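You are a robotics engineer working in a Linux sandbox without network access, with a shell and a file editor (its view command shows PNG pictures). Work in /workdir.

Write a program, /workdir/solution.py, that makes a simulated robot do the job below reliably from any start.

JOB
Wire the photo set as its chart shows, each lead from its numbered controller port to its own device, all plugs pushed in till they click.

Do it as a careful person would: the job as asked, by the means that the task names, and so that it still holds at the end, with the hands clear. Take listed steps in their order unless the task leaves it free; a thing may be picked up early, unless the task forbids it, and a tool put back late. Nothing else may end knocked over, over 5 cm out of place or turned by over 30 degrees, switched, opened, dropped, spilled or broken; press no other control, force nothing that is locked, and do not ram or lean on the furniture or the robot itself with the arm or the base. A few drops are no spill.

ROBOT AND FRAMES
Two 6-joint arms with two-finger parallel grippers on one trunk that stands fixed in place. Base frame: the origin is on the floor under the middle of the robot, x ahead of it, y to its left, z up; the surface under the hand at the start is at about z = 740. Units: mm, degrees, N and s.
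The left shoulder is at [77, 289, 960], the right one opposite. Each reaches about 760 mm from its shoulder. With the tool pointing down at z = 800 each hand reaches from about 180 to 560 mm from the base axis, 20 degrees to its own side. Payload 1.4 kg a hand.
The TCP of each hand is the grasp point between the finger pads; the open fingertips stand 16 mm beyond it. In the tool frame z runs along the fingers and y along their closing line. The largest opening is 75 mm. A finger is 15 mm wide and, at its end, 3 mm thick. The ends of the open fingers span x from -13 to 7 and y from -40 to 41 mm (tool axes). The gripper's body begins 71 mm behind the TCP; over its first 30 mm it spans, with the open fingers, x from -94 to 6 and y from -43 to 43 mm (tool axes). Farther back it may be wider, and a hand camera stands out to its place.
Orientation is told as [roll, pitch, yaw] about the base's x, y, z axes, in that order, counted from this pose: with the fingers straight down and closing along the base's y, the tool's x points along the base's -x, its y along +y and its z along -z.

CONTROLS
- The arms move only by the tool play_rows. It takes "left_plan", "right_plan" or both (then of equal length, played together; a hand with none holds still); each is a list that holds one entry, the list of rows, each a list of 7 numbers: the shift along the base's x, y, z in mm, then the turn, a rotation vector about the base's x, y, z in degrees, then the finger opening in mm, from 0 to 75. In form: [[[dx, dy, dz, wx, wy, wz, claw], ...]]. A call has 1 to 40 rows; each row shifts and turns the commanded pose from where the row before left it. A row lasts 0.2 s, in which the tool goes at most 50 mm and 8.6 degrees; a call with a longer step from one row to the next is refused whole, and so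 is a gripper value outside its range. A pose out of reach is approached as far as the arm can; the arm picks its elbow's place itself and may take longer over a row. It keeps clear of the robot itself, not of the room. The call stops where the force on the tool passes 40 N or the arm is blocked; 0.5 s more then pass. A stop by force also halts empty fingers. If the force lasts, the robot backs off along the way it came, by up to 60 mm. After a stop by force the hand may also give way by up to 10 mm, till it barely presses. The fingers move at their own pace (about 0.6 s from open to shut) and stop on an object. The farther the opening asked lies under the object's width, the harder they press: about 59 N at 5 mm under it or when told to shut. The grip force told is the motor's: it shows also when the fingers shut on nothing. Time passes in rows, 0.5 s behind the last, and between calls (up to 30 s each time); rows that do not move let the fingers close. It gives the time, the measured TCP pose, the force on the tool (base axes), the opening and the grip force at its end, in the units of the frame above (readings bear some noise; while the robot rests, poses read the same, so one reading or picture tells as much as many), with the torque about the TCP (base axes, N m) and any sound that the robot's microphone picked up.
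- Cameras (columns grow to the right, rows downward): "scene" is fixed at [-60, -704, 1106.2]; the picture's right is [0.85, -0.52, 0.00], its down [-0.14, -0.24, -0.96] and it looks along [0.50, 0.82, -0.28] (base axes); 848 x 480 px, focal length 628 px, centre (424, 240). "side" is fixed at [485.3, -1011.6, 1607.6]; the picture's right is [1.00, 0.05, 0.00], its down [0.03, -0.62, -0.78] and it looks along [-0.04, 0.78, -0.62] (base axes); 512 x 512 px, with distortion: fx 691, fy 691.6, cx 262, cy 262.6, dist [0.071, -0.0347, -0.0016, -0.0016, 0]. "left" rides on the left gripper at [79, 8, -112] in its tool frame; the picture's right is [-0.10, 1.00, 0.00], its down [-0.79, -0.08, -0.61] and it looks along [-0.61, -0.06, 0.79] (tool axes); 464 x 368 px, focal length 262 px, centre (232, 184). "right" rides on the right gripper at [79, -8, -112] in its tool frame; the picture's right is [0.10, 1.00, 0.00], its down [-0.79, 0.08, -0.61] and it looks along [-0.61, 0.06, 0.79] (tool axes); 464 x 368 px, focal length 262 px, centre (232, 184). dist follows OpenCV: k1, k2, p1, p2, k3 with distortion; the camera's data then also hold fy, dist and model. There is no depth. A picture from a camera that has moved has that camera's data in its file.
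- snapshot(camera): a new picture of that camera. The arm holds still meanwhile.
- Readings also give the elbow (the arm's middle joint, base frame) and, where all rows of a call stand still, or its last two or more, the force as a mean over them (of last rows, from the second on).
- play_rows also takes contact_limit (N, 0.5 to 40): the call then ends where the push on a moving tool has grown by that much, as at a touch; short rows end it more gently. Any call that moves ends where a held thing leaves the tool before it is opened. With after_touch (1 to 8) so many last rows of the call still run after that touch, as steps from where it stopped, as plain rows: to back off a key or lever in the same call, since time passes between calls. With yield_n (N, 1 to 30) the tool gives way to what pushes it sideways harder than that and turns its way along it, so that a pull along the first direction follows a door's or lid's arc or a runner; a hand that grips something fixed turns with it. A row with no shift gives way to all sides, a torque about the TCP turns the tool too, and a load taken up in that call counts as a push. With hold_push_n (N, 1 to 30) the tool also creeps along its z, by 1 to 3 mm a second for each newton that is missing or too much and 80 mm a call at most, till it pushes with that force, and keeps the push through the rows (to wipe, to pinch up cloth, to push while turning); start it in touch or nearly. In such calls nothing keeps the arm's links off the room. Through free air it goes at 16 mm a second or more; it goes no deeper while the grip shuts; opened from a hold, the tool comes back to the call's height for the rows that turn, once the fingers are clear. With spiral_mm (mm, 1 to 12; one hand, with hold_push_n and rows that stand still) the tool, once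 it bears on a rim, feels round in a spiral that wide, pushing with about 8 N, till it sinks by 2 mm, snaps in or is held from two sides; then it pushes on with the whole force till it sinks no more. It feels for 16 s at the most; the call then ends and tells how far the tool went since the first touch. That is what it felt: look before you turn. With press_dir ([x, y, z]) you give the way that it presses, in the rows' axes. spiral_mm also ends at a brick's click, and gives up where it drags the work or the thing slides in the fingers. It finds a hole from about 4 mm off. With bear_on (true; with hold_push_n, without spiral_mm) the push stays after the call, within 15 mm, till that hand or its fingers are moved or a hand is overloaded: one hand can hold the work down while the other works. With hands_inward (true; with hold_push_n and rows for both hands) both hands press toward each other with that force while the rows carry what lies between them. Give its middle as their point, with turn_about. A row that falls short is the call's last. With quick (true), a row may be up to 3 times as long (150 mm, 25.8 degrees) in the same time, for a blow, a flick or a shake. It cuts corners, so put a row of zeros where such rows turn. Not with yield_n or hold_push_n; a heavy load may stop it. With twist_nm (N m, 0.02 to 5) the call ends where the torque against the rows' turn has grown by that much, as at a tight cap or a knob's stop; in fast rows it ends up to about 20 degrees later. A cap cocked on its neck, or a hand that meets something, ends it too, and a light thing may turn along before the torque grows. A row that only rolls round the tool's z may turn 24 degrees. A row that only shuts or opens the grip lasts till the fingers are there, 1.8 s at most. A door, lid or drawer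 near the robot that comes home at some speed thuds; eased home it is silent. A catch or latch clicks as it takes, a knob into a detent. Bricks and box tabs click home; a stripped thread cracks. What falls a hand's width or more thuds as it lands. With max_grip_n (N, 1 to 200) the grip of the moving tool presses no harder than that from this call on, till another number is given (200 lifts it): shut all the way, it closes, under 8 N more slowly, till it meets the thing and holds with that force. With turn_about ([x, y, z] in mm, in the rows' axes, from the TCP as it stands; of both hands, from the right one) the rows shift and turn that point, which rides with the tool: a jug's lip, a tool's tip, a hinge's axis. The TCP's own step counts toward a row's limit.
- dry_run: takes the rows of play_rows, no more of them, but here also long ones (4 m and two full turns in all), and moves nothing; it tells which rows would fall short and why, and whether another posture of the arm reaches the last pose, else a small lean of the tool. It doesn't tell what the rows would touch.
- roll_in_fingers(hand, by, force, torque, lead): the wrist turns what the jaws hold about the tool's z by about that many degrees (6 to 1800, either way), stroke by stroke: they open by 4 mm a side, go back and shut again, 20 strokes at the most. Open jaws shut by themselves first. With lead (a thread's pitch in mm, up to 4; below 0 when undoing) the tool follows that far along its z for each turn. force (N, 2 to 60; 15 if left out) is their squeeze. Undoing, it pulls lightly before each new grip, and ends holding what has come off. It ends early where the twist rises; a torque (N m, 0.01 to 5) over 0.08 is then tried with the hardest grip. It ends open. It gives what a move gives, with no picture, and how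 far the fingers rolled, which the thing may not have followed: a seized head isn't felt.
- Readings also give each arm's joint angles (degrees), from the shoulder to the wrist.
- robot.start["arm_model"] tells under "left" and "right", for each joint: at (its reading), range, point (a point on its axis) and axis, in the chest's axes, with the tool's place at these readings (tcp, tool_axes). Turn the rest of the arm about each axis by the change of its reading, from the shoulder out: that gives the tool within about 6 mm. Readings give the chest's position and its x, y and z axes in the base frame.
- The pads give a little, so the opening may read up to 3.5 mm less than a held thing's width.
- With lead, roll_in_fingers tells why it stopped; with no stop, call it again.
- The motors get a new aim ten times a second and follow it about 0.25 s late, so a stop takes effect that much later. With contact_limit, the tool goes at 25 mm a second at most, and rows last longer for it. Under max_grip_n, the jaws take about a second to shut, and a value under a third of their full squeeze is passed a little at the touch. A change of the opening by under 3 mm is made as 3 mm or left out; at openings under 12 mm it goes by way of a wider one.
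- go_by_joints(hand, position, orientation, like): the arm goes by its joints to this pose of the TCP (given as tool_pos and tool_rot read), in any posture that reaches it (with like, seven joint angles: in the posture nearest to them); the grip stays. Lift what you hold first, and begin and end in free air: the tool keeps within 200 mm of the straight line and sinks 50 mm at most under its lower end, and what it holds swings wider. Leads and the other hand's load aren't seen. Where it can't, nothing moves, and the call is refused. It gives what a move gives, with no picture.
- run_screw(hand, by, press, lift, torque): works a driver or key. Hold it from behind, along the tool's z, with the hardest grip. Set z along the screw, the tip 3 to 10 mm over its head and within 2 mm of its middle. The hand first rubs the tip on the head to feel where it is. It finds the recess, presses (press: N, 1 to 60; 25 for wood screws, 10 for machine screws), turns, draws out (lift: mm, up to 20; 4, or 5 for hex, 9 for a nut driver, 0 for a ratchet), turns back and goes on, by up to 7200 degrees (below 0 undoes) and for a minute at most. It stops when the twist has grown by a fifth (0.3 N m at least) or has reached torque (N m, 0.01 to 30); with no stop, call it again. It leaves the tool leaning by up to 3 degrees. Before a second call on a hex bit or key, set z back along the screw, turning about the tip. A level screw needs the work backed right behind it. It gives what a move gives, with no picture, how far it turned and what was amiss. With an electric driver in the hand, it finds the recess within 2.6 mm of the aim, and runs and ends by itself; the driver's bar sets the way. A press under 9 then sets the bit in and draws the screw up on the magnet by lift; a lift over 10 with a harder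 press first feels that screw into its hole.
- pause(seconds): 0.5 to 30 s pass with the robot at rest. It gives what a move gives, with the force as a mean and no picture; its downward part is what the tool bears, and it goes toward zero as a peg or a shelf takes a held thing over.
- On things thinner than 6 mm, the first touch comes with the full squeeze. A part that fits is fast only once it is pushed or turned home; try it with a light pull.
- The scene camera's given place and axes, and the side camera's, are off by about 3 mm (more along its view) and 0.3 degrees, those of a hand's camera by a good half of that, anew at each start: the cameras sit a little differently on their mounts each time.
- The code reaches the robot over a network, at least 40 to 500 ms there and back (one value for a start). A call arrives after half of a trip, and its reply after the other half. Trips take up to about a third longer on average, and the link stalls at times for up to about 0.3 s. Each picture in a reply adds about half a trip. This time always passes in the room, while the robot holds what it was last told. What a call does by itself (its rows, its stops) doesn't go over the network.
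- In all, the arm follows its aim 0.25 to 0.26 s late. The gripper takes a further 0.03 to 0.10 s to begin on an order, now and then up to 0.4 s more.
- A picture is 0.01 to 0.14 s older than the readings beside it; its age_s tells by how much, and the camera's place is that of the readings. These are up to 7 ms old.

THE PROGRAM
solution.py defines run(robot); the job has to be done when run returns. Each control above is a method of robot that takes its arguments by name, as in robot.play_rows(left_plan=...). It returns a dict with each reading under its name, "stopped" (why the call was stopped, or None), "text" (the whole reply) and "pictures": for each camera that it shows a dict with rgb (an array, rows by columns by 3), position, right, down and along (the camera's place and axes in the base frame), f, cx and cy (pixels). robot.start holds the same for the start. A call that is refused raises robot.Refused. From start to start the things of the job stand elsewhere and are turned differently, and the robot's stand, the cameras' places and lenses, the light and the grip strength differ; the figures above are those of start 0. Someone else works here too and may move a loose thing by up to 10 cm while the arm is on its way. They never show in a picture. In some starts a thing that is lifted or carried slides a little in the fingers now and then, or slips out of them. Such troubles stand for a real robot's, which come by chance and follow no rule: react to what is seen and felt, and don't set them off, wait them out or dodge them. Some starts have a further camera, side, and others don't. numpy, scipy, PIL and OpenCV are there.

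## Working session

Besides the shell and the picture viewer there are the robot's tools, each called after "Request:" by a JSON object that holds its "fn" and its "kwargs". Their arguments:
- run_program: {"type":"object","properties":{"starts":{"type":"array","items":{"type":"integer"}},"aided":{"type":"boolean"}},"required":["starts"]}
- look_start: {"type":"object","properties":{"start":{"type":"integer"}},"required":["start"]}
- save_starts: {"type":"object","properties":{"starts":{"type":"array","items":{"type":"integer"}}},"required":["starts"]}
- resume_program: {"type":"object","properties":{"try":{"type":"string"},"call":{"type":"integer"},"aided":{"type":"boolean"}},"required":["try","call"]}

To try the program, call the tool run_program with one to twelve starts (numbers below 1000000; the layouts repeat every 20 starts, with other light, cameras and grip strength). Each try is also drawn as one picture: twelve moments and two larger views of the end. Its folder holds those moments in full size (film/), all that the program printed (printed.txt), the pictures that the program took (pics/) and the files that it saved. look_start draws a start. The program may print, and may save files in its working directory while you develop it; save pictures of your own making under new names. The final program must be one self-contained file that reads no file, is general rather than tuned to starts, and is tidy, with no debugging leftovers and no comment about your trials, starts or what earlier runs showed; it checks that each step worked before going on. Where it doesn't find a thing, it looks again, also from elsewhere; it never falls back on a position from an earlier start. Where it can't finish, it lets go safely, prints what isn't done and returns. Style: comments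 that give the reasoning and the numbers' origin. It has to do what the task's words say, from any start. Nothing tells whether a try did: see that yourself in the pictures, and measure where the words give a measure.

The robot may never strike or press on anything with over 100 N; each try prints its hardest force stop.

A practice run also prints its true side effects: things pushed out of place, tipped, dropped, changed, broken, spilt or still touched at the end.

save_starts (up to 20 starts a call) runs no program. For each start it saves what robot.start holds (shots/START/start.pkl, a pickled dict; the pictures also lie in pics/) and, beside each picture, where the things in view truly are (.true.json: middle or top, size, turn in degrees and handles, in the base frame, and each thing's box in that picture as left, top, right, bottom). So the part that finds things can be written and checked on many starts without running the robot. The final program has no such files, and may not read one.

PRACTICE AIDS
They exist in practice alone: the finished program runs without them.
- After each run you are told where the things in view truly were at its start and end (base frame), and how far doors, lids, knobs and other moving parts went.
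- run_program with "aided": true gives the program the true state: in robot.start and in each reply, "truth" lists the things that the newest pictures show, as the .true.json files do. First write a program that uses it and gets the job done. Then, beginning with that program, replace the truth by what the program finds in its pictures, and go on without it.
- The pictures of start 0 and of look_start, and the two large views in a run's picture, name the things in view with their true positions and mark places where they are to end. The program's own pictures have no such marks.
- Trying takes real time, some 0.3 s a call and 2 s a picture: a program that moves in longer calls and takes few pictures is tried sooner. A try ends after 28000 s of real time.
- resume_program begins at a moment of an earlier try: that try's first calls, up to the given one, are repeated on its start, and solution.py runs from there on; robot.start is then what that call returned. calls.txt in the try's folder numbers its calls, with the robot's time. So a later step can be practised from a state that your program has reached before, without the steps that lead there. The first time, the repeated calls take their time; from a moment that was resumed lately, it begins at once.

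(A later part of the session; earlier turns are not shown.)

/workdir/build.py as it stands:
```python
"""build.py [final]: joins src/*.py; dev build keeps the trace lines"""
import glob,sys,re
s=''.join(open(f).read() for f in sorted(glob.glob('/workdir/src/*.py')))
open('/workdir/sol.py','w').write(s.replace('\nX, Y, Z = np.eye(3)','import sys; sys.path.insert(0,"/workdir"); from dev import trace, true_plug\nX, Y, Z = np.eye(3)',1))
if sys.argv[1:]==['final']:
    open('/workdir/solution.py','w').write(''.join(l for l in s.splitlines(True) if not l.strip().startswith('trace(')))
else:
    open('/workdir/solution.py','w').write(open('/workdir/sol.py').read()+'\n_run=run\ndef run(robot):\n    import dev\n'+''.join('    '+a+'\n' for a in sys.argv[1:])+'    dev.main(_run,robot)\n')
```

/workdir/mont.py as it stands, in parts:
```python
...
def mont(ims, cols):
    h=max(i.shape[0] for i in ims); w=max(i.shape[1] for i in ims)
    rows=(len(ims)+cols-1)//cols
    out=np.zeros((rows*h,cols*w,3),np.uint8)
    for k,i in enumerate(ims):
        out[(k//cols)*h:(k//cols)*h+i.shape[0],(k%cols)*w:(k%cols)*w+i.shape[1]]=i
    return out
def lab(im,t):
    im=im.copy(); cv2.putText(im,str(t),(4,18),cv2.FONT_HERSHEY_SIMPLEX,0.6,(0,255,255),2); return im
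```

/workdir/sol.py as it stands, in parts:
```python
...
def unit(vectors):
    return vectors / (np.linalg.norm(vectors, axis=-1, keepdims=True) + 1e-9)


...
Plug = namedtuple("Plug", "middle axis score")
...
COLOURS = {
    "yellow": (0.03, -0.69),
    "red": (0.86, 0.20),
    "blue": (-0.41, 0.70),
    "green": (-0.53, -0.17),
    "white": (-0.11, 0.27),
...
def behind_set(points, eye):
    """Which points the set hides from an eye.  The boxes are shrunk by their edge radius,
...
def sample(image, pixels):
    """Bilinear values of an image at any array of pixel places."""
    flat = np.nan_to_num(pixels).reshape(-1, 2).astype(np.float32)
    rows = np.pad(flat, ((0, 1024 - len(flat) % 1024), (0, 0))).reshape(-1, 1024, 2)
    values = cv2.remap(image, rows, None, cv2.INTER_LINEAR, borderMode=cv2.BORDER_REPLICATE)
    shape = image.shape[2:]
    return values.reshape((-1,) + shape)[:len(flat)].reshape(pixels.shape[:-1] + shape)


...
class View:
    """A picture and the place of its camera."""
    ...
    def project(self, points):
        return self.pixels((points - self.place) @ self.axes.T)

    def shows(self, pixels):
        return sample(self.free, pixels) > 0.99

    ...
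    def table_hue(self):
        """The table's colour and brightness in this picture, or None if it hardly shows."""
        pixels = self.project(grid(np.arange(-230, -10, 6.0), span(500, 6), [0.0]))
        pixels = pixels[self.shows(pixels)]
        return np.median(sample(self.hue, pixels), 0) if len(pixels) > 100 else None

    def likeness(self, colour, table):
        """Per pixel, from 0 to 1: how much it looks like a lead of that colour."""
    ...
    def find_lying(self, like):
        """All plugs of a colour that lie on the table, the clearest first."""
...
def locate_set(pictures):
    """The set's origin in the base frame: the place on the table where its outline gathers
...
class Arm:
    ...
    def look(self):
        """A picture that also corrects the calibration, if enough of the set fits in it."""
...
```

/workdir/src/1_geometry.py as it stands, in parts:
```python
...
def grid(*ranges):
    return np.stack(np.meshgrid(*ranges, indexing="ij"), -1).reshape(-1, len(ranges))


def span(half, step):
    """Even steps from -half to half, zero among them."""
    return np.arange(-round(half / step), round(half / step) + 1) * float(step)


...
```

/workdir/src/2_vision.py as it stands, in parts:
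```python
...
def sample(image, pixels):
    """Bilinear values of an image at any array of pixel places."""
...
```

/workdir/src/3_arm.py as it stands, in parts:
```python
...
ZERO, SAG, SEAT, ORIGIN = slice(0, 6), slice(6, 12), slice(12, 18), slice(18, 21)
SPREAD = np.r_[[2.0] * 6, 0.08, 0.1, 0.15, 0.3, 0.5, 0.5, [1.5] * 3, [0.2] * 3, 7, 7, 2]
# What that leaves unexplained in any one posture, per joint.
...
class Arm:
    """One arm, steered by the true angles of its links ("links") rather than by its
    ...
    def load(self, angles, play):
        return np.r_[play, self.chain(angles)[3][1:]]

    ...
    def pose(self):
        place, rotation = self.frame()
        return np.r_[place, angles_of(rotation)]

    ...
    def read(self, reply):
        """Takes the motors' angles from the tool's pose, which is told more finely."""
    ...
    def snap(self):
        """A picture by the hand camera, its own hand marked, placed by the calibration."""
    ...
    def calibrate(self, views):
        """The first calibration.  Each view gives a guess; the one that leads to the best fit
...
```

View /workdir/start0/pics/000_side.png

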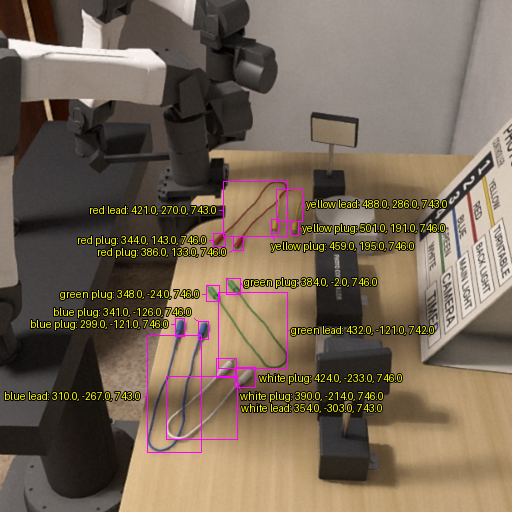

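View /workdir/start0/pics/000_scene.png

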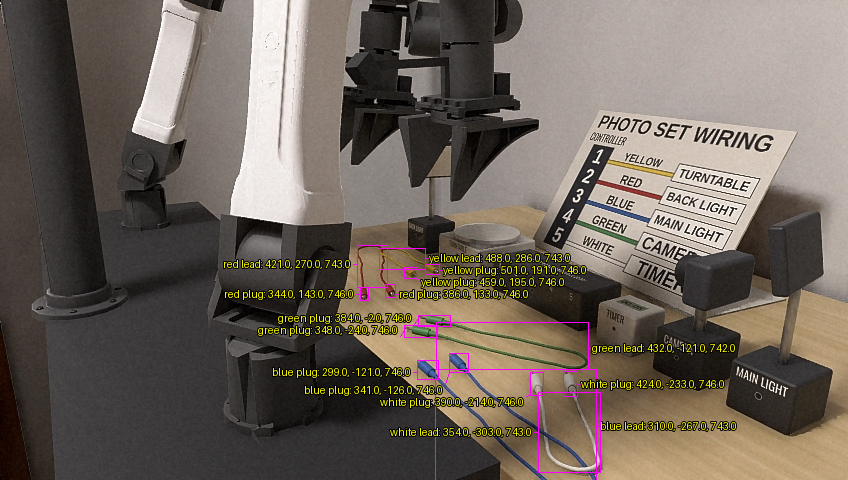

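```bash
cd /workdir && cat mont.py && sed -n 1,60p lib.py && ls runs && python -c "
import pickle
L=pickle.load(open('runs/003_start6/log.pkl','rb'))
print(type(L), len(L))
for e in L:
    r=e['read']; c=e['cam']
    print(c, r.get(c+'_tool_pos'), r.get(c+'_tool_rot'), r.get(c+'_finger_gap'))
"; cat exp.py | head -150
```

```text
import sys, cv2, numpy as np, os
def mont(ims, cols):
    h=max(i.shape[0] for i in ims); w=max(i.shape[1] for i in ims)
    rows=(len(ims)+cols-1)//cols
    out=np.zeros((rows*h,cols*w,3),np.uint8)
    for k,i in enumerate(ims):
        out[(k//cols)*h:(k//cols)*h+i.shape[0],(k%cols)*w:(k%cols)*w+i.shape[1]]=i
    return out
def lab(im,t):
    im=im.copy(); cv2.putText(im,str(t),(4,18),cv2.FONT_HERSHEY_SIMPLEX,0.6,(0,255,255),2); return im
import numpy as np, cv2, pickle, json, glob
from scipy.spatial.transform import Rotation as Rot
from mont import *
class Cam:
    def __init__(s,p):
        s.p=np.array(p['position'],float); R=np.array([p['right'],p['down'],p['along']],float)
        u,_,vt=np.linalg.svd(R); s.R=u@vt
        s.f=p['f']; s.fy=p.get('fy',p['f']); s.c=np.array([p['cx'],p['cy']])-0.5; s.dist=np.array(p['dist'],float) if 'dist' in p else None
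        s.rgb=p.get('rgb')
    def proj(s,X):
        Y=(np.asarray(X,float)-s.p)@s.R.T
        x=Y[...,0]/Y[...,2]; y=Y[...,1]/Y[...,2]
        if s.dist is not None:
            k1,k2,p1,p2,k3=s.dist; r2=x*x+y*y; g=1+k1*r2+k2*r2**2+k3*r2**3
            x,y=x*g+2*p1*x*y+p2*(r2+2*x*x), y*g+p1*(r2+2*y*y)+2*p2*x*y
        return np.stack([x*s.f+s.c[0],y*s.fy+s.c[1]],-1)
    def ray(s,uv):
        uv=np.asarray(uv,float)
        x=(uv-s.c)/[s.f,s.fy]
        if s.dist is not None:
            x=cv2.undistortPoints(x.reshape(-1,1,2),np.eye(3),s.dist).reshape(x.shape)
        return np.concatenate([x,np.ones(x.shape[:-1]+(1,))],-1)@s.R
    def hit(s,uv,ax,val):
        d=s.ray(uv); return s.p+d*((val-s.p[ax])/d[...,ax])[...,None]
def start(s): return pickle.load(open(f'shots/{s}/start.pkl','rb'))
def zoom(im,k): return cv2.resize(im,None,fx=k,fy=k,interpolation=cv2.INTER_CUBIC)
def gam(a,g=0.6): return (255*(a/255.)**g).astype(np.uint8)
002_start0
003_start11
003_start12
003_start3
003_start6
004_start6
005_start11
005_start6
006_start6
007_start6
008_start6
009_start6
010_start6
<class 'dict'> 2
from armk import *
import pickle, cv2
np.set_printoptions(precision=1,suppress=True,linewidth=200)
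out=open('out.txt','w')
def P(*a): print(*a,file=out,flush=True)
def gravity(Pn,A,tcp,Rt):
    ms=[(1.2,(Pn[1]+Pn[2])/2,1),(0.9,(Pn[2]+Pn[3])/2,2),(0.4,Pn[4],3),(0.4,Pn[5],4),(0.7,tcp+Rt@[-35,0,-95],5)]
    return np.array([sum(np.cross(p-Pn[j],[0,0,-9.81*m])@A[j] for m,p,k in ms if k>=j)/1000 for j in range(6)])
LOG=[]
class Arm:
    def __init__(s,robot,h,k):
        s.robot=robot; s.h=h; st=robot.start; s.K=Kin(pickle.load(open('/workdir/shots/0/start.pkl','rb')) if 'arm_model' not in st else st,h); s.k=k; s.r=st
        s.q=s.K.read(st); s.cp,s.cR=np.array(st[h+'_tool_pos']),rmat(st[h+'_tool_rot']); s.qc=s.q.copy(); s.gap=75
        s.lag=np.array([[.4,1.25,.7,1.1,1.15,.95],[-.4,-1.25,-1.3,-1.2,-.8,-.95]])
    def delta(s,q):
        K=s.K;R=np.eye(3);t=np.zeros(3);Pn=[];A=[]
        for j in range(6):
            p=R@K.P[j]+t;a=R@K.A[j];Pn.append(p);A.append(a);Q=rv(a*(q[j]-K.at[j]));R=Q@R;t=Q@(t-p)+p
        return s.k[:6]+s.k[6:12]*gravity(Pn,A,R@K.t+t,R@K.R)
    def pose(s): return s.K.fk(s.q+s.delta(s.q))[:2]
    def ik(s,p,R,q0=None):
        q=s.K.ik(p,R,s.q if q0 is None else q0); return q-s.delta(q)
    def rows(s,Qs,gap=None):
        if gap is not None: s.gap=gap
        rows=[]
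        for q in Qs:
            p,R,_=s.K.fk(q); d=np.r_[p-s.cp,lg(R@s.cR.T)]; n=int(max(np.linalg.norm(d[:3])/48,np.linalg.norm(d[3:])/8.3))+1
            rows+=[list(d/n)+[s.gap]]*n; s.cp,s.cR,s.qc=p,R,q
        return rows
    def play(s,rows,**kw):
        r=s.robot.play_rows(**{s.h+'_plan':[rows]},**kw); s.r=r; s.q=s.K.read(r)
        ex=[(k,r[k]) for k in r if not k.startswith(('left','right','chest')) and k not in('stopped','text','t','truth','pictures','stops so far')]
        if ex: P('EXTRA',ex)
        if r['stopped']: s.qc=s.q.copy(); s.cp,s.cR=s.K.fk(s.q)[:2]
        return r
    def path(s,ways,speed=25,turn=5.5):
        p0,R0=s.pose(); q=s.q; Qs=[]
        for p,R in ways:
            w=lg(R@R0.T); n=int(max(np.linalg.norm(p-p0)/speed,np.linalg.norm(w)/turn))+1
            for i in range(1,n+1): q=s.ik(p0+(p-p0)*i/n,rv(w*i/n)@R0,q); Qs.append(q)
            p0,R0=p,R
        return Qs
    def comp(s,Qs):
        q=s.q.copy(); out=[]; lag=s.qc-s.q
        for qd in Qs:
            d=qd-q; mv=np.abs(d)>0.15; lag=np.where(mv,np.where(d>0,s.lag[0],s.lag[1]),s.lag.mean(0) if not out else lag); q=np.where(mv,qd,q); out.append(q+lag)
        return out
    def go(s,p,R,gap=None,speed=25,via=(),tag='',**kw):
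        p=np.array(p,float); Qs=s.path(list(via)+[(p,R)],speed); C=s.comp(Qs); rows=s.rows(C,gap)
        while len(rows)>40: s.play(rows[:40]); rows=rows[40:]
        r=s.play(rows,**kw); a,b=s.pose(); P(tag,round(r['t'],1),p,'err',a-p,lg(b@R.T),'dq',(s.q-Qs[-1]).round(2).tolist(),'F',r[s.h+'_contact_force'],r['stopped'] or '',r.get('sound',''))
        return r
    def grip(s,gap,n=1,**kw):
        s.gap=gap; r=s.play([[0]*6+[gap]]*n,**kw); P('grip',gap,r[s.h+'_finger_gap'],r[s.h+'_grip_force'],s.pose()[0]); return r
    def snap(s,c=None):
        c=c or s.h; r=s.robot.snapshot(camera=c); LOG.append(dict(cam=c,pic=r['pictures'][c],truth=r.get('truth'),read={k:v for k,v in s.r.items() if k not in('pictures','truth')})); return r
def plugs(r,col): return [t for t in r['truth'] if t['name']==col+' plug']
def save(robot): pickle.dump(dict(start=robot.start,log=LOG),open('log.pkl','wb'))Traceback (most recent call last):
  File "<string>", line 6, in <module>
    r=e['read']; c=e['cam']
      ~^^^^^^^^
TypeError: string indices must be integers, not 'str'
```

```bash
cd /workdir && sed -i 's/\[0.2\] \* 3, 7, 7, 2\]/[0.2] * 3, 10, 10, 2]/' src/3_arm.py && python build.py && cat > t2.py <<'E'
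from sol import *
import pickle,time,dev
class Fake:
    def __init__(s,st): s.start=st; s.e=None
    def snapshot(s,camera): return dict(pictures={camera:s.e['pic']})
for s in (6,3,11,12):
    D=pickle.load(open(f'runs/003_start{s}/log.pkl','rb')); st=D['start']; R=Fake(st); o=locate_set(st['pictures'])
    for side in ('right','left'):
        A=Arm(R,side,o); views=[]
        for e in D['log']:
            if e['cam']!=side: continue
            R.e=e; A.read(e['read']); v=A.snap(); v.e=e; views.append(v)
            if s==6: print(side,A.pose())
        t=time.time(); ok=A.calibrate(views[:6]); print(s,side,ok,round(time.time()-t,1),A.cal[ZERO],A.cal[SAG].round(2).tolist(),A.cal[SEAT],A.cal[ORIGIN])
E
python t2.py
```

```text
right [-236.2 -273.9  208.5    0.5   -0.1    9. ]
right [-212.5 -129.6  194.3    0.2   -0.1   18.5]
right [-186.    23.4  179.3    0.5    0.8   24.5]
right [-152.7  124.7  132.8    0.5    0.8   29.6]
right [-105.   117.1   63.6    0.5    1.6   34.6]
right [-86.3  23.6  28.3  -0.6  -1.4  29. ]
right [-86.4 -49.5  29.1   0.4  -0.   37.9]
right [ -80.  -143.5   32.5   -0.4   -0.3   30.1]
right [ -84.7 -233.    31.7   -0.6   -0.5   33.2]
right [ -86.7 -324.    37.2   -0.7   -0.5   30.1]
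right [-127.1 -322.5  110.9   -0.2   -0.3   39.6]
right [-132.2 -223.9  108.1   18.6   -0.1   39.5]
right [-133.9  -79.1  110.8  -19.3    0.7   39.6]
right [-137.4  -16.4   72.7   44.2   -0.5   30.6]
right [-120.6  -24.6   53.3   69.3   -0.8   30. ]
right [-116.5 -164.2   47.4   89.3   -0.    29. ]
right [-210.7 -116.1   47.    60.3    1.1   29.2]
right [-215.6  -15.8   51.2   99.1   -0.2   20.9]
right [-203.9 -213.    94.2   46.1    0.3   10.6]
right [-232.6 -270.6  151.2   20.7   -0.9   29.1]
   cal [0.98, 0.99, 0.96, 0.86, 0.95, 0.77]
   cal [0.97, 0.99, 0.96, 0.86, 0.95, 0.78]
   cal [0.98, 0.99, 0.96, 0.86, 0.95, 0.78]
   cal [0.98, 0.99, 0.96, 0.86, 0.95, 0.78]
   cal [0.97, 0.99, 0.96, 0.86, 0.95, 0.77]
   cal [0.98, 0.99, 0.96, 0.86, 0.95, 0.77]
6 right True 3.9 [-0.4  0.2 -1.   1.1  0.1  0.6] [-0.16, 0.05, -0.05, 0.05, -0.01, 0.0] [-0.   0.2  0.1 -0.  -0.  -0. ] [545.8 -30.  740.2]
left [-239.1  329.2  206.1   -0.6    0.1    9.1]
left [-213.5  183.5  193.7   -0.4    0.3   18.3]
left [-186.5   31.5  177.6   -0.4   -0.4   24.2]
left [-153.6  -67.7  130.4   -0.4   -0.2   29.2]
left [-104.7  -62.7   62.3   -0.4   -1.7   35. ]
left [-88.6  28.8  25.6   0.5   1.6  28.8]
left [-89.2 102.4  27.5  -0.3   0.1  37.7]
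left [-79.  193.6  32.3   0.5   0.   30.5]
left [-85.8 288.1  30.7   0.8   0.5  33.2]
left [-83.3 376.3  38.7   0.5   0.4  30.8]
left [-129.4  375.6  105.5    0.5    0.1   39.2]
left [-129.8  280.5  107.4  -18.2    0.1   39.8]
left [-131.8  132.   111.6   19.7   -0.8   40. ]
left [-136.9   68.2   71.9  -44.6    0.4   31. ]
left [-119.6   77.5   51.7  -69.5    0.9   30.3]
left [-114.6  219.9   46.3  -89.7   -0.    29. ]
left [-208.8  171.4   45.1  -60.5   -1.1   29.5]
left [-213.2   69.8   50.   -99.     0.    21. ]
left [-203.7  267.5   93.   -46.2   -0.2   10.7]
left [-232.   324.2  149.5  -20.8    0.9   28.9]
   cal [0.99, 0.92, 0.92, 0.9, 0.76, 0.81]
   cal [0.99, 0.92, 0.91, 0.9, 0.82, 0.81]
   cal [0.99, 0.92, 0.92, 0.91, 0.81, 0.81]
   cal [0.98, 0.92, 0.92, 0.9, 0.81, 0.81]
   cal [0.98, 0.92, 0.92, 0.91, 0.82, 0.81]
   cal [0.99, 0.92, 0.92, 0.9, 0.82, 0.81]
6 left True 3.8 [-1.1  0.5 -2.   0.8 -1.1  1.9] [-0.16, 0.07, -0.04, 0.05, 0.01, 0.0] [ 0.3  0.2 -0.4 -0.  -0.1 -0. ] [553.8 -33.7 739.3]
   cal [0.96, 0.99, 0.93, 0.94, 0.86, 0.82]
   cal [0.96, 0.99, 0.93, 0.94, 0.86, 0.83]
   cal [0.96, 0.99, 0.93, 0.94, 0.86, 0.82]
   cal [0.96, 0.99, 0.93, 0.94, 0.86, 0.82]
   cal [0.96, 0.99, 0.93, 0.94, 0.86, 0.82]
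   cal [0.96, 0.99, 0.93, 0.94, 0.86, 0.82]
3 right True 3.9 [-0.2  0.4 -1.3  2.1  0.4 -2.6] [-0.16, 0.05, -0.06, -0.02, 0.09, 0.0] [ 0.5  0.1  0.9 -0.   0.1 -0. ] [542.1  70.8 741. ]
   cal [0.92, 0.85, 0.92, 0.97, 0.87, 0.88]
   cal [0.92, 0.85, 0.92, 0.97, 0.87, 0.88]
   cal [0.92, 0.85, 0.92, 0.97, 0.87, 0.88]
   cal [0.91, 0.85, 0.92, 0.97, 0.87, 0.87]
   cal [0.92, 0.85, 0.92, 0.97, 0.87, 0.88]
   cal [0.92, 0.85, 0.92, 0.97, 0.87, 0.88]
3 left True 4.1 [-0.6  0.6 -1.8  2.5  0.4  1. ] [-0.17, 0.05, -0.03, -0.02, 0.06, 0.0] [ 0.9 -0.1  1.3 -0.   0.1 -0. ] [545.   71.8 741.9]
   cal [0.94, 0.93, 0.92, 0.94, 0.85, 0.9]
   cal [0.94, 0.93, 0.91, 0.94, 0.86, 0.89]
   cal [0.94, 0.92, 0.92, 0.94, 0.85, 0.9]
   cal [0.94, 0.93, 0.92, 0.94, 0.85, 0.9]
   cal [0.94, 0.93, 0.92, 0.94, 0.86, 0.91]
   cal [0.96, 0.94, 0.9, 0.94, 0.5, 0.61]
11 right True 3.5 [-0.3 -0.1 -0.9  3.5 -1.4 -2.3] [-0.16, 0.07, -0.06, 0.03, -0.05, -0.0] [ 0.2  0.   0.8 -0.1 -0.  -0. ] [ 538.7 -127.7  740.9]
   cal [0.99, 0.96, 0.91, 0.91, 0.79, 0.87]
   cal [0.99, 0.96, 0.91, 0.91, 0.79, 0.87]
   cal [0.99, 0.96, 0.91, 0.91, 0.79, 0.87]
   cal [0.99, 0.96, 0.91, 0.91, 0.79, 0.87]
   cal [0.99, 0.96, 0.91, 0.91, 0.78, 0.87]
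   cal [0.61, 0.59, 0.31, 0.4, 0.42, 0.34]
11 left True 3.7 [ 0.2  0.8 -0.9  4.1  2.4 -1.2] [-0.17, 0.04, -0.06, 0.04, 0.13, 0.0] [-0.4  0.  -0.2 -0.1  0.1  0. ] [ 530.4 -129.   739.2]
   cal [0.92, 0.98, 0.93, 0.91, 0.84, 0.83]
   cal [0.91, 0.98, 0.93, 0.91, 0.84, 0.83]
   cal [0.91, 0.98, 0.93, 0.91, 0.84, 0.83]
   cal [0.91, 0.98, 0.93, 0.91, 0.85, 0.83]
   cal [0.91, 0.98, 0.93, 0.91, 0.84, 0.83]
   cal [0.91, 0.98, 0.93, 0.91, 0.84, 0.83]
12 right True 3.9 [-0.4  1.  -1.7  4.3  2.3  2.6] [-0.16, 0.02, -0.06, 0.06, -0.02, 0.0] [ 0.1  0.3  0.7 -0.   0.   0. ] [540.   67.1 741. ]
   cal [0.9, 0.85, 0.91, 0.96, 0.9, 0.89]
   cal [0.9, 0.85, 0.91, 0.96, 0.9, 0.88]
   cal [0.89, 0.86, 0.91, 0.96, 0.9, 0.88]
   cal [0.89, 0.86, 0.91, 0.96, 0.9, 0.89]
   cal [0.89, 0.86, 0.92, 0.95, 0.9, 0.88]
   cal [0.9, 0.86, 0.91, 0.95, 0.9, 0.88]
12 left True 4.0 [-1.   0.3 -1.1  2.5 -1.2 -1. ] [-0.16, 0.04, -0.03, -0.01, 0.13, 0.0] [0.5 0.1 1.2 0.  0.1 0. ] [539.3  67.4 741.6]
```

```bash
cd /workdir && cat > t3.py <<'E'
from sol import *
import pickle,time,dev
class Fake:
    def __init__(s,st): s.start=st; s.e=None; s.t=0; s.n=0
    def snapshot(s,camera): return dict(pictures={camera:s.e['pic']})
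rows=[];fp=[]
for s in (6,3,11,12):
    D=pickle.load(open(f'runs/003_start{s}/log.pkl','rb')); st=D['start']; R=Fake(st); o=locate_set(st['pictures'])
    T=pickle.load(open('lay.pkl','rb'))[s]
    for side in ('right','left'):
        A=Arm(R,side,o); views=[]
        for e in D['log']:
            if e['cam']!=side: continue
            R.e=e; A.read(e['read']); v=A.snap(); v.e=e; views.append(v)
        ok=A.calibrate(views[:6])
        for k,v in enumerate(views):
            if k>=6:
                R.e=v.e; A.read(v.e['read']); A.local=np.zeros(6)
                v=A.look()
            tb=v.table_hue()
            if tb is None: continue
            for col in COLOURS:
                like=v.likeness(col,tb); t=time.time(); P=v.find_lying(like); dt=time.time()-t
                tr=[]
                for t in T['plugs']:
                    if t['name']==col+' plug':
                        a=np.radians(t['yaw']+90); d=np.array([np.cos(a),np.sin(a),0]); tr.append((np.array(t['centre'])-np.r_[T['o'],740]-d*(2 if t['size'][2]>48 else 0),d))
                for c,d in tr:
                    vis=v.shows(v.project(np.array([c-14*d,c,c+14*d]))).all() and not behind_set(c[None],v.place)[0]
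                    m=[p for p in P if np.linalg.norm(p.middle-c)<8]
                    if vis:
                        if m:
                            p=m[0]; e=p.middle-c; rows.append((s,side,k,col,np.linalg.norm(c-v.place),p.score,e@d,np.cross(d,e)[2],np.degrees(np.arctan2(np.cross(d,p.axis)[2],d@p.axis))))
                        else: rows.append((s,side,k,col,np.linalg.norm(c-v.place),-1,0,0,0))
                for p in P:
                    if all(np.linalg.norm(p.middle-c)>=8 for c,d in tr): fp.append((s,side,k,col,np.linalg.norm(p.middle-v.place),p.score,p.middle))
pickle.dump((rows,fp),open('t3.pkl','wb'))
E
time python t3.py > t3.out; grep look t3.out | head -30; python - <<'E'
import pickle,numpy as np
np.set_printoptions(precision=2,suppress=True,linewidth=200)
rows,fp=pickle.load(open('/workdir/t3.pkl','rb'))
for col in ('yellow','red','blue','green','white'):
    for lo,hi in ((0,250),(250,350),(350,450),(450,900)):
        r=np.array([x[4:] for x in rows if x[3]==col and lo<x[4]<=hi])
        if not len(r): continue
        f=r[r[:,1]>=0]; g=f[abs(f[:,4])<90]
        print(col,lo,hi,len(r),'miss',len(r)-len(f),'flip',len(f)-len(g),'score',np.percentile(f[:,1],[0,10,50]) if len(f) else '', 'mean',g[:,2:].mean(0),'sd',g[:,2:].std(0))
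print(len(fp)); 
for x in sorted(fp,key=lambda x:-x[5])[:25]: print(x[:4],round(x[4]),round(x[5],2),x[6])
E
```

```text
   look [132.3 188. ] rings 3 shift [-2.   1.5 -0.7  0.3  0.  -0.2]
   look [150.4 180. ] rings 5 shift [ 0.6 -1.1  0.4 -0.4  0.1  0.1]
   look [163.7 184. ] rings 3 shift [-0.2  0.8  0.2 -0.1  0.2 -0.1]
   look [124.1 146. ] rings 2 shift [ 0.7  0.5  0.4 -0.   0.2  0.1]
   look [179.2 213. ] rings 0 shift [-0.5  1.  -1.1 -0.1  0.2 -0.3]
   look [392.1 427. ] rings 1 shift [ 0.1 -2.8 -1.3 -0.2  0.1 -0.2]
   look [317.8 360. ] rings 0 shift [0.2 0.5 0.2 0.  0.1 0.1]
   look [90.6 99. ] rings 2 shift [ 1.4 -1.1 -0.2  0.1 -0.3 -0.1]
   look [87. 93.] rings 4 shift [ 0.9 -0.9  0.1  0.1 -0.3 -0.2]
   look [104.7 116. ] rings 1 shift [ 1.3 -0.1  0.2  0.  -0.3 -0.2]
   look [84.7 91. ] rings 0 shift [-0.7 -1.  -0.6 -0.  -0.  -0.2]
   look [81. 82.] rings 0 shift [ 0.4 -0.8 -0.1 -0.2  0.  -0.1]
   look [82.3 91. ] rings 0 shift [-0.2  0.4 -0.1  0.2  0.   0. ]
   look [394.2 416. ] rings 0 shift [-0.6  0.4 -0.7 -0.   0.2 -0.1]
   look [128.1 168. ] rings 4 shift [-2.9 -1.4 -0.2 -0.2 -0.1 -0.2]
   look [156.5 174. ] rings 4 shift [ 0.6  0.1  0.9  0.1 -0.1  0.1]
   look [87.2 96. ] rings 1 shift [ 0.5 -0.2  0.2  0.  -0.2  0. ]
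   look [81.2 92. ] rings 1 shift [ 2.1 -0.9  1.3  0.  -0.2  0.3]
   look [139.1 147. ] rings 0 shift [-0.1 -0.8 -0.7  0.1 -0.2 -0.2]
   look [308.9 337. ] rings 0 shift [ 0.1  2.6 -1.1  0.3 -0.1 -0.2]
   look [212.7 239. ] rings 0 shift [-0.6 -0.9 -0.6 -0.1  0.  -0.2]
   look [125.9 159. ] rings 2 shift [ 1.3  1.4 -0.4  0.   0.2 -0.1]
   look [ 93.7 100. ] rings 3 shift [ 1.5  0.2  0.   0.   0.2 -0.1]
   look [95. 96.] rings 1 shift [ 1.8  0.3  0.3  0.   0.3 -0.1]
   look [82.2 89. ] rings 0 shift [-0.9  1.2 -0.9  0.2 -0.1 -0.3]
   look [116.8 146. ] rings 0 shift [ 0.4  1.3 -0.4  0.3 -0.1 -0.1]
   look [82.5 87. ] rings 0 shift [ 0.   0.1 -0.   0.   0.  -0. ]
   look [370.4 414. ] rings 0 shift [-0.7 -0.1 -0.7  0.  -0.2 -0.1]
   look [180.7 217. ] rings 4 shift [-1.9  1.3 -0.7  0.2  0.  -0.2]
   look [135. 150.] rings 3 shift [-0.1 -0.4  0.3 -0.2 -0.   0. ]
yellow 0 250 40 miss 13 flip 0 score [0.45 0.61 0.84] mean [-3.06  0.21 -0.64] sd [1.87 0.76 1.29]
yellow 250 350 43 miss 7 flip 0 score [0.5  0.67 0.8 ] mean [-3.15  0.11  0.06] sd [1.72 0.86 2.03]
yellow 350 450 30 miss 3 flip 0 score [0.65 0.73 0.89] mean [-3.09 -0.04 -0.33] sd [0.94 0.67 1.62]
yellow 450 900 21 miss 0 flip 1 score [0.35 0.73 0.91] mean [-3.8  -0.63  1.32] sd [ 2.43  1.26 15.39]
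red 0 250 26 miss 0 flip 0 score [0.64 0.7  0.81] mean [-1.7   0.4  -0.46] sd [1.97 0.89 0.9 ]
red 250 350 28 miss 0 flip 0 score [0.53 0.66 0.81] mean [-2.42 -0.51 -0.36] sd [1.85 1.26 0.78]
red 350 450 29 miss 1 flip 0 score [0.4  0.63 0.78] mean [-2.48 -0.08 -0.71] sd [2.06 1.19 2.84]
red 450 900 8 miss 1 flip 2 score [0.53 0.58 0.68] mean [-1.39 -1.24  0.5 ] sd [2.46 0.71 1.14]
blue 0 250 34 miss 1 flip 0 score [0.54 0.62 0.79] mean [-0.38 -0.31  0.42] sd [1.24 0.73 1.43]
blue 250 350 24 miss 0 flip 0 score [0.6  0.72 0.88] mean [-0.7   0.37  0.1 ] sd [1.48 0.8  1.35]
blue 350 450 24 miss 2 flip 0 score [0.34 0.69 0.84] mean [-2.04  0.66 -0.23] sd [2.29 0.94 2.43]
blue 450 900 14 miss 2 flip 0 score [0.54 0.57 0.8 ] mean [-2.89  0.3   0.21] sd [2.7  1.17 2.73]
green 0 250 59 miss 6 flip 1 score [0.37 0.44 0.75] mean [-1.03 -0.48 -0.27] sd [1.97 0.75 2.24]
green 250 350 49 miss 1 flip 0 score [0.41 0.63 0.85] mean [-0.68 -0.26 -0.41] sd [1.35 0.82 2.04]
green 350 450 36 miss 0 flip 0 score [0.65 0.71 0.9 ] mean [-0.89 -0.05 -0.19] sd [1.38 0.75 1.64]
green 450 900 35 miss 0 flip 0 score [0.64 0.75 0.88] mean [-2.32  0.19  0.77] sd [1.85 0.78 2.09]
white 0 250 32 miss 2 flip 1 score [0.42 0.48 0.77] mean [-1.77 -0.46 -0.69] sd [1.29 0.72 0.74]
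white 250 350 36 miss 8 flip 2 score [0.4  0.55 0.81] mean [-1.66  0.21 -1.14] sd [1.38 0.71 2.27]
white 350 450 39 miss 2 flip 4 score [0.51 0.62 0.84] mean [-2.7   0.72  0.13] sd [1.85 0.85 1.51]
white 450 900 11 miss 6 flip 0 score [0.71 0.77 0.88] mean [-4.47  1.27  0.13] sd [3.13 0.65 1.24]
1156
(11, 'left', 14, 'white') 560 0.86 [-198.8  -229.7     5.75]
(11, 'left', 18, 'white') 774 0.81 [-212.1  -287.3     5.75]
(11, 'left', 18, 'white') 787 0.8 [-213.3  -300.3     5.75]
(6, 'right', 19, 'red') 456 0.79 [-182.     37.      5.75]
(11, 'left', 18, 'white') 744 0.78 [-251.3  -257.8     5.75]
(3, 'left', 18, 'blue') 430 0.73 [-156.9  -109.9     5.75]
(12, 'left', 17, 'white') 325 0.72 [-149.7  -194.2     5.75]
(11, 'left', 14, 'white') 581 0.71 [-244.7  -245.9     5.75]
(11, 'left', 13, 'white') 544 0.7 [-105.4  -233.3     5.75]
(3, 'right', 13, 'yellow') 449 0.69 [-113.1   194.3     5.75]
(3, 'left', 19, 'white') 540 0.69 [-102.1  -142.6     5.75]
(11, 'left', 13, 'white') 547 0.68 [-147.2  -243.5     5.75]
(6, 'left', 14, 'blue') 417 0.66 [-170.   -185.2     5.75]
(11, 'left', 13, 'white') 656 0.66 [-214.8  -360.7     5.75]
(3, 'right', 16, 'green') 460 0.65 [-71.3   65.2    5.75]
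(3, 'right', 16, 'red') 461 0.64 [-230.    106.9     5.75]
(11, 'left', 19, 'yellow') 458 0.63 [-25.6  245.2    5.75]
(3, 'right', 16, 'green') 434 0.63 [-80.8   40.8    5.75]
(3, 'left', 19, 'white') 589 0.63 [ -88.2  -195.7     5.75]
(6, 'left', 16, 'blue') 520 0.63 [-207.1  -204.8     5.75]
(3, 'left', 19, 'white') 577 0.62 [ -91.5  -183.5     5.75]
(11, 'left', 14, 'white') 569 0.61 [-279.1  -227.1     5.75]
(11, 'left', 18, 'blue') 656 0.61 [-189.9  -162.1     5.75]
(12, 'left', 18, 'white') 532 0.6 [-254.2  -235.2     5.75]
(11, 'left', 0, 'yellow') 461 0.6 [-67.6  245.2    5.75]
real	6m39.950s
user	7m53.854s
sys	0m2.031s
```

```bash
cd /workdir && cat > prep.py <<'E'
# caches calibrated views of the 003 logs
from sol import *
import pickle,time,dev,sys,io
dev.OUT=io.StringIO()
class Fake:
    def __init__(s,st): s.start=st; s.e=None; s.t=0; s.n=0
    def snapshot(s,camera): return dict(pictures={camera:s.e['pic']})
out=[]
for s in (6,3,11,12):
    D=pickle.load(open(f'runs/003_start{s}/log.pkl','rb')); st=D['start']; R=Fake(st); o=locate_set(st['pictures'])
    T=pickle.load(open('lay.pkl','rb'))[s]
    tr={}
    for t in T['plugs']:
        if t['name'].endswith(' plug'):
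            a=np.radians(t['yaw']+90); d=np.array([np.cos(a),np.sin(a),0]); tr.setdefault(t['name'].split()[0],[]).append((np.array(t['centre'])-np.r_[T['o'],740]-d*(2 if t['size'][2]>48 else 0),d))
    for side in ('right','left'):
        A=Arm(R,side,o); views=[]
        for e in D['log']:
            if e['cam']!=side: continue
            R.e=e; A.read(e['read']); v=A.snap(); v.e=e; views.append(v)
        ok=A.calibrate(views[:6])
        for k,v in enumerate(views):
            e=v.e
            if k>=6:
                R.e=v.e; A.read(v.e['read']); A.local=np.zeros(6)
                v=A.look()
            out.append(dict(s=s,side=side,k=k,pic=e['pic'],place=v.place,axes=v.axes,free=v.free>0,truth=tr))
pickle.dump(out,open('views.pkl','wb'))
E
python prep.py; cat > vv.py <<'E'
from sol import *
import pickle
from mont import *
def mk(e):
    v=View(e['pic']); v.place=e['place']; v.axes=e['axes']
    if 'free' in e: v.free=e['free'].astype(np.float32)
    return v
def outline(v,p,im,col,k=1,off=(0,0)):
    eye=v.place-p.middle; side=unit(np.cross(p.axis,eye)); up=np.cross(side,p.axis)
    for a in (-13,13):
        pts=v.project(np.array([p.middle+a*p.axis+5.75*(np.cos(t)*up+np.sin(t)*side) for t in np.linspace(0,6.283,24)]))
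        cv2.polylines(im,[(((pts-off)+.5)*k*16).astype(np.int32)],False,col,1,cv2.LINE_AA,4)
    for sg in (-1,1):
        pts=v.project(np.array([p.middle+a*p.axis+sg*5.75*side for a in (-13,13)])); cv2.polylines(im,[(((pts-off)+.5)*k*16).astype(np.int32)],False,col,1,cv2.LINE_AA,4)
    pts=v.project(np.array([p.middle+a*p.axis for a in (13,23)])); cv2.polylines(im,[(((pts-off)+.5)*k*16).astype(np.int32)],False,col,1,cv2.LINE_AA,4)
def crop(v,rgb,c,n=40,k=4):
    u=np.clip(v.project(c).round().astype(int)-n,0,[rgb.shape[1]-2*n,rgb.shape[0]-2*n]); return cv2.resize(np.ascontiguousarray(rgb[u[1]:u[1]+2*n,u[0]:u[0]+2*n]),None,fx=k,fy=k,interpolation=cv2.INTER_CUBIC),u
def save(ims,cols): cv2.imwrite('/workdir/view/a.png',mont(ims,cols)[...,::-1])
E
cat > t4.py <<'E'
from vv import *
V=pickle.load(open('views.pkl','rb')); ims=[]
import random; random.seed(1); random.shuffle(V)
cnt={c:0 for c in COLOURS}
for e in V:
    v=mk(e); tb=v.table_hue()
    if tb is None: continue
    for col,tr in e['truth'].items():
        for c,d in tr[:1]:
            if cnt[col]<2 and np.linalg.norm(c-v.place)<215 and v.shows(v.project(np.array([c-24*d,c,c+24*d]))).all():
                like=v.likeness(col,tb); P=[p for p in v.find_lying(like) if np.linalg.norm(p.middle-c)<15]; cnt[col]+=1
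                im,u=crop(v,e['pic']['rgb'],c); im0=im.copy(); outline(v,Plug(c,d,0),im,(0,255,255),4,u)
                for p in P: outline(v,p,im,(255,0,255),4,u)
                l,_=crop(v,np.dstack([like*255]*3).astype(np.uint8),c)
                ims+=[lab(im,f"{e['s']}{e['side'][0]}{e['k']} {[round(p.score,2) for p in P]}".replace('np.float32','')),l]
save(ims,4)
E
python t4.py
```

```text
(no output)
```

View /workdir/view/a.png

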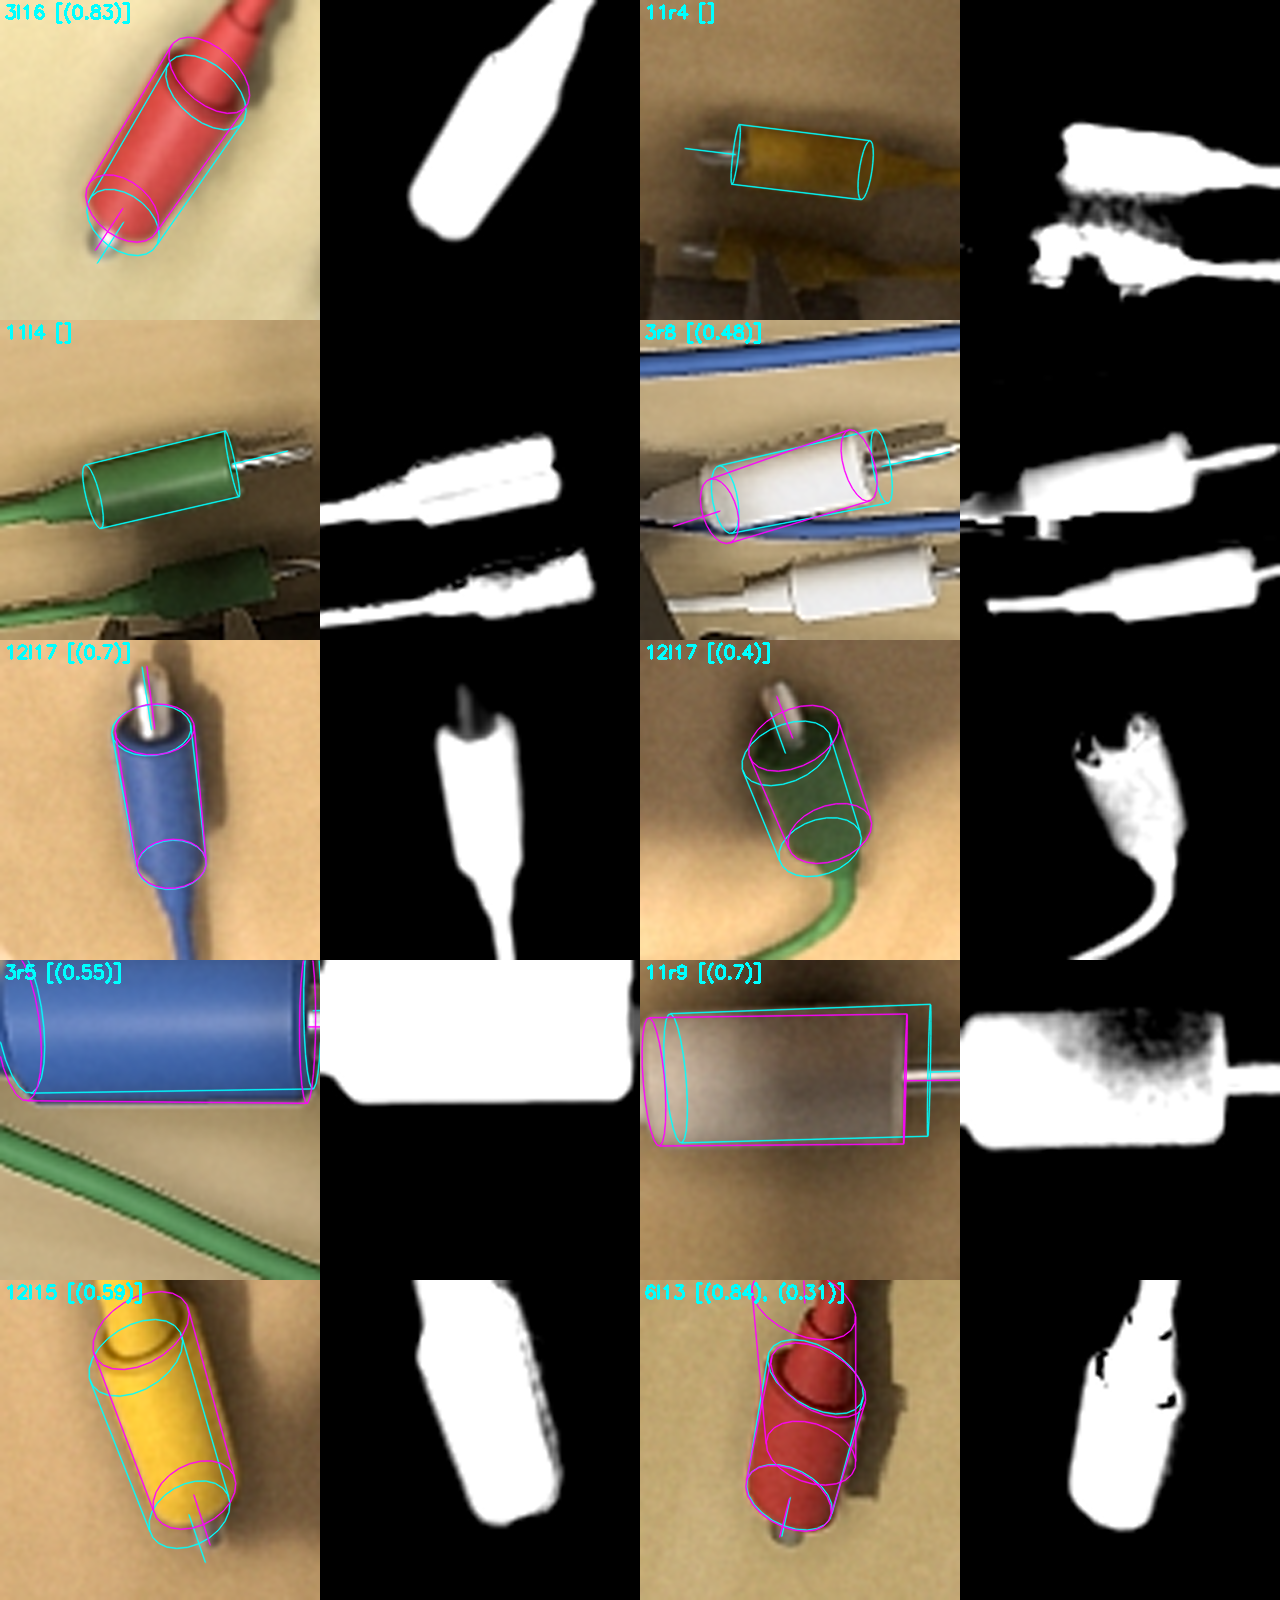

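```bash
cd /workdir && cat > t5.py <<'E'
from vv import *
V=pickle.load(open('views.pkl','rb')); C=[]
for e in V:
    v=mk(e)
    for col,tr in e['truth'].items():
        for c,d in tr:
            r=c-v.place
            if abs(unit(r)@d)<0.35 and v.shows(v.project(np.array([c-24*d,c,c+26*d]))).all(): C.append((col,np.linalg.norm(r),e,c,d))
ims=[]
for col in COLOURS:
    for _,dist,e,c,d in sorted([x for x in C if x[0]==col],key=lambda x:x[1])[:2]:
        v=mk(e); side=unit(np.cross(d,v.place-c))
        g=grid(span(10,1/8),span(35,1/8)); P=c+g[:,:1]*side+g[:,1:]*d
        im=sample(np.asarray(e['pic']['rgb'],np.float32),v.project(P)).reshape(161,561,3); im=(255*(im/255)**0.7).astype(np.uint8)
        for a in (-23,-13,0,13,23): cv2.line(im,(280+8*a,0),(280+8*a,20),(0,255,255))
        for a in (-5.75,5.75): cv2.line(im,(0,int(80+8*a)),(20,int(80+8*a)),(0,255,255))
        ims.append(lab(im,f'{dist:.0f}'))
save(ims,2)
for s,side,k,col in ((11,'right',4,'yellow'),(11,'left',4,'green')):
    e=[e for e in V if (e['s'],e['side'],e['k'])==(s,side,k)][0]; v=mk(e); like=v.likeness(col,v.table_hue()); print(e['truth'][col],v.find_lying(like))
E
python t5.py
```

```text
[(array([-68., 232.,   6.]), array([ 0., -1.,  0.])), (array([-26., 233.,   6.]), array([ 0., -1.,  0.]))] [Plug(middle=array([-26.5, 292.9,   5.8]), axis=array([0.1, 1. , 0. ]), score=np.float32(0.36571255)), Plug(middle=array([-26.6, 310.9,   5.8]), axis=array([ 0.1, -1. ,  0. ]), score=np.float32(0.35492012)), Plug(middle=array([-37.8, 343.7,   5.8]), axis=array([-0.1, -1. ,  0. ]), score=np.float32(0.33667475)), Plug(middle=array([-33.2, 243. ,   5.8]), axis=array([0.8, 0.5, 0. ]), score=np.float32(0.15119617))]
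[(array([-73.7,  56. ,   6. ]), array([-0.1,  1. ,  0. ])), (array([-31.7,  62. ,   6. ]), array([-0.1,  1. ,  0. ]))] [Plug(middle=array([-29.6,  62.3,   5.8]), axis=array([-0.,  1.,  0.]), score=np.float32(0.46132925)), Plug(middle=array([ -20.8, -121.8,    5.8]), axis=array([-0., -1.,  0.]), score=np.float32(0.36513025)), Plug(middle=array([-21.5,   9.6,   5.8]), axis=array([0.2, 1. , 0. ]), score=np.float32(0.31526846)), Plug(middle=array([-64.2,  30. ,   5.8]), axis=array([ 0.1, -1. ,  0. ]), score=np.float32(0.28432995)), Plug(middle=array([-11.8, -55.5,   5.8]), axis=array([0.1, 1. , 0. ]), score=np.float32(0.2740747))]
```

View /workdir/view/a.png

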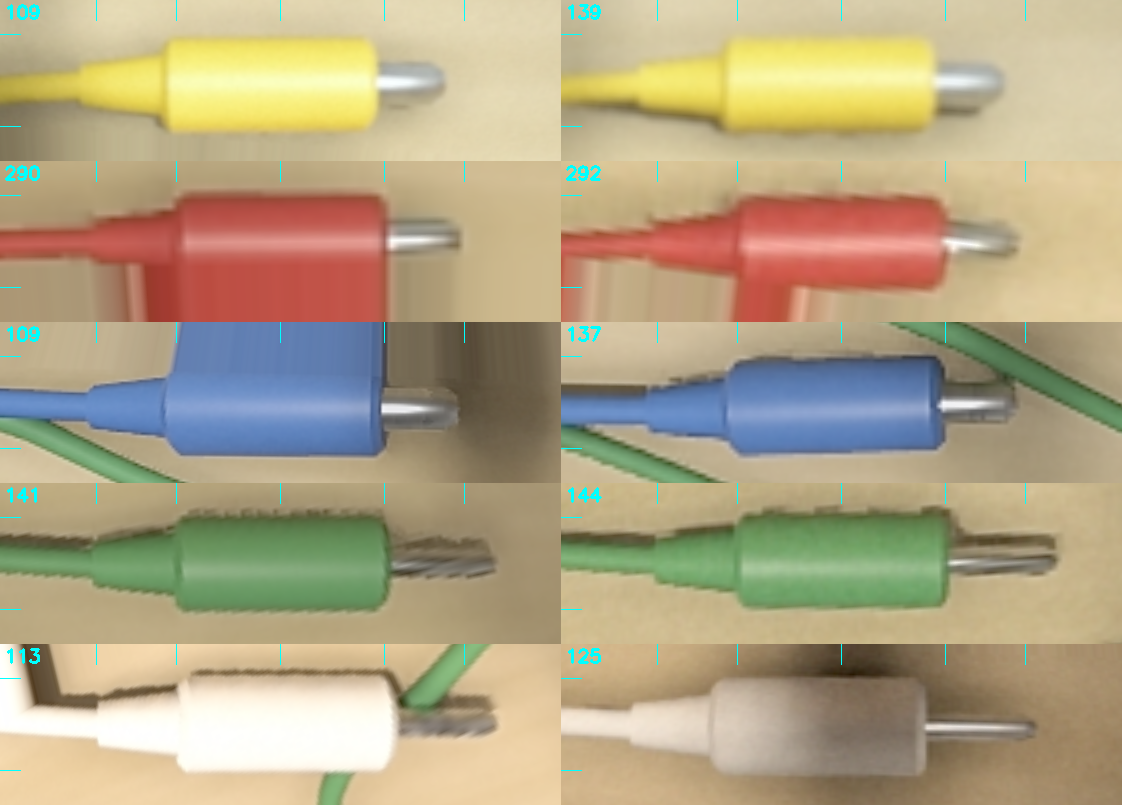

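```bash
cd /workdir && cat > t6.py <<'E'
from vv import *
V=pickle.load(open('views.pkl','rb')); ims=[]
for s,side,k,col in ((11,'right',4,'yellow'),(11,'left',4,'green'),(11,'left',14,'white')):
    e=[e for e in V if (e['s'],e['side'],e['k'])==(s,side,k)][0]; v=mk(e); like=v.likeness(col,v.table_hue())
    im=gam=np.ascontiguousarray(e['pic']['rgb']).copy()
    for p in v.find_lying(like): outline(v,p,im,(255,0,255))
    ims+=[im,np.dstack([like*255,like*255*v.free,like*255*v.free+60*(1-v.free)*(1-like)]).astype(np.uint8)]
save(ims,2)
E
python t6.py
```

```text
(no output)
```

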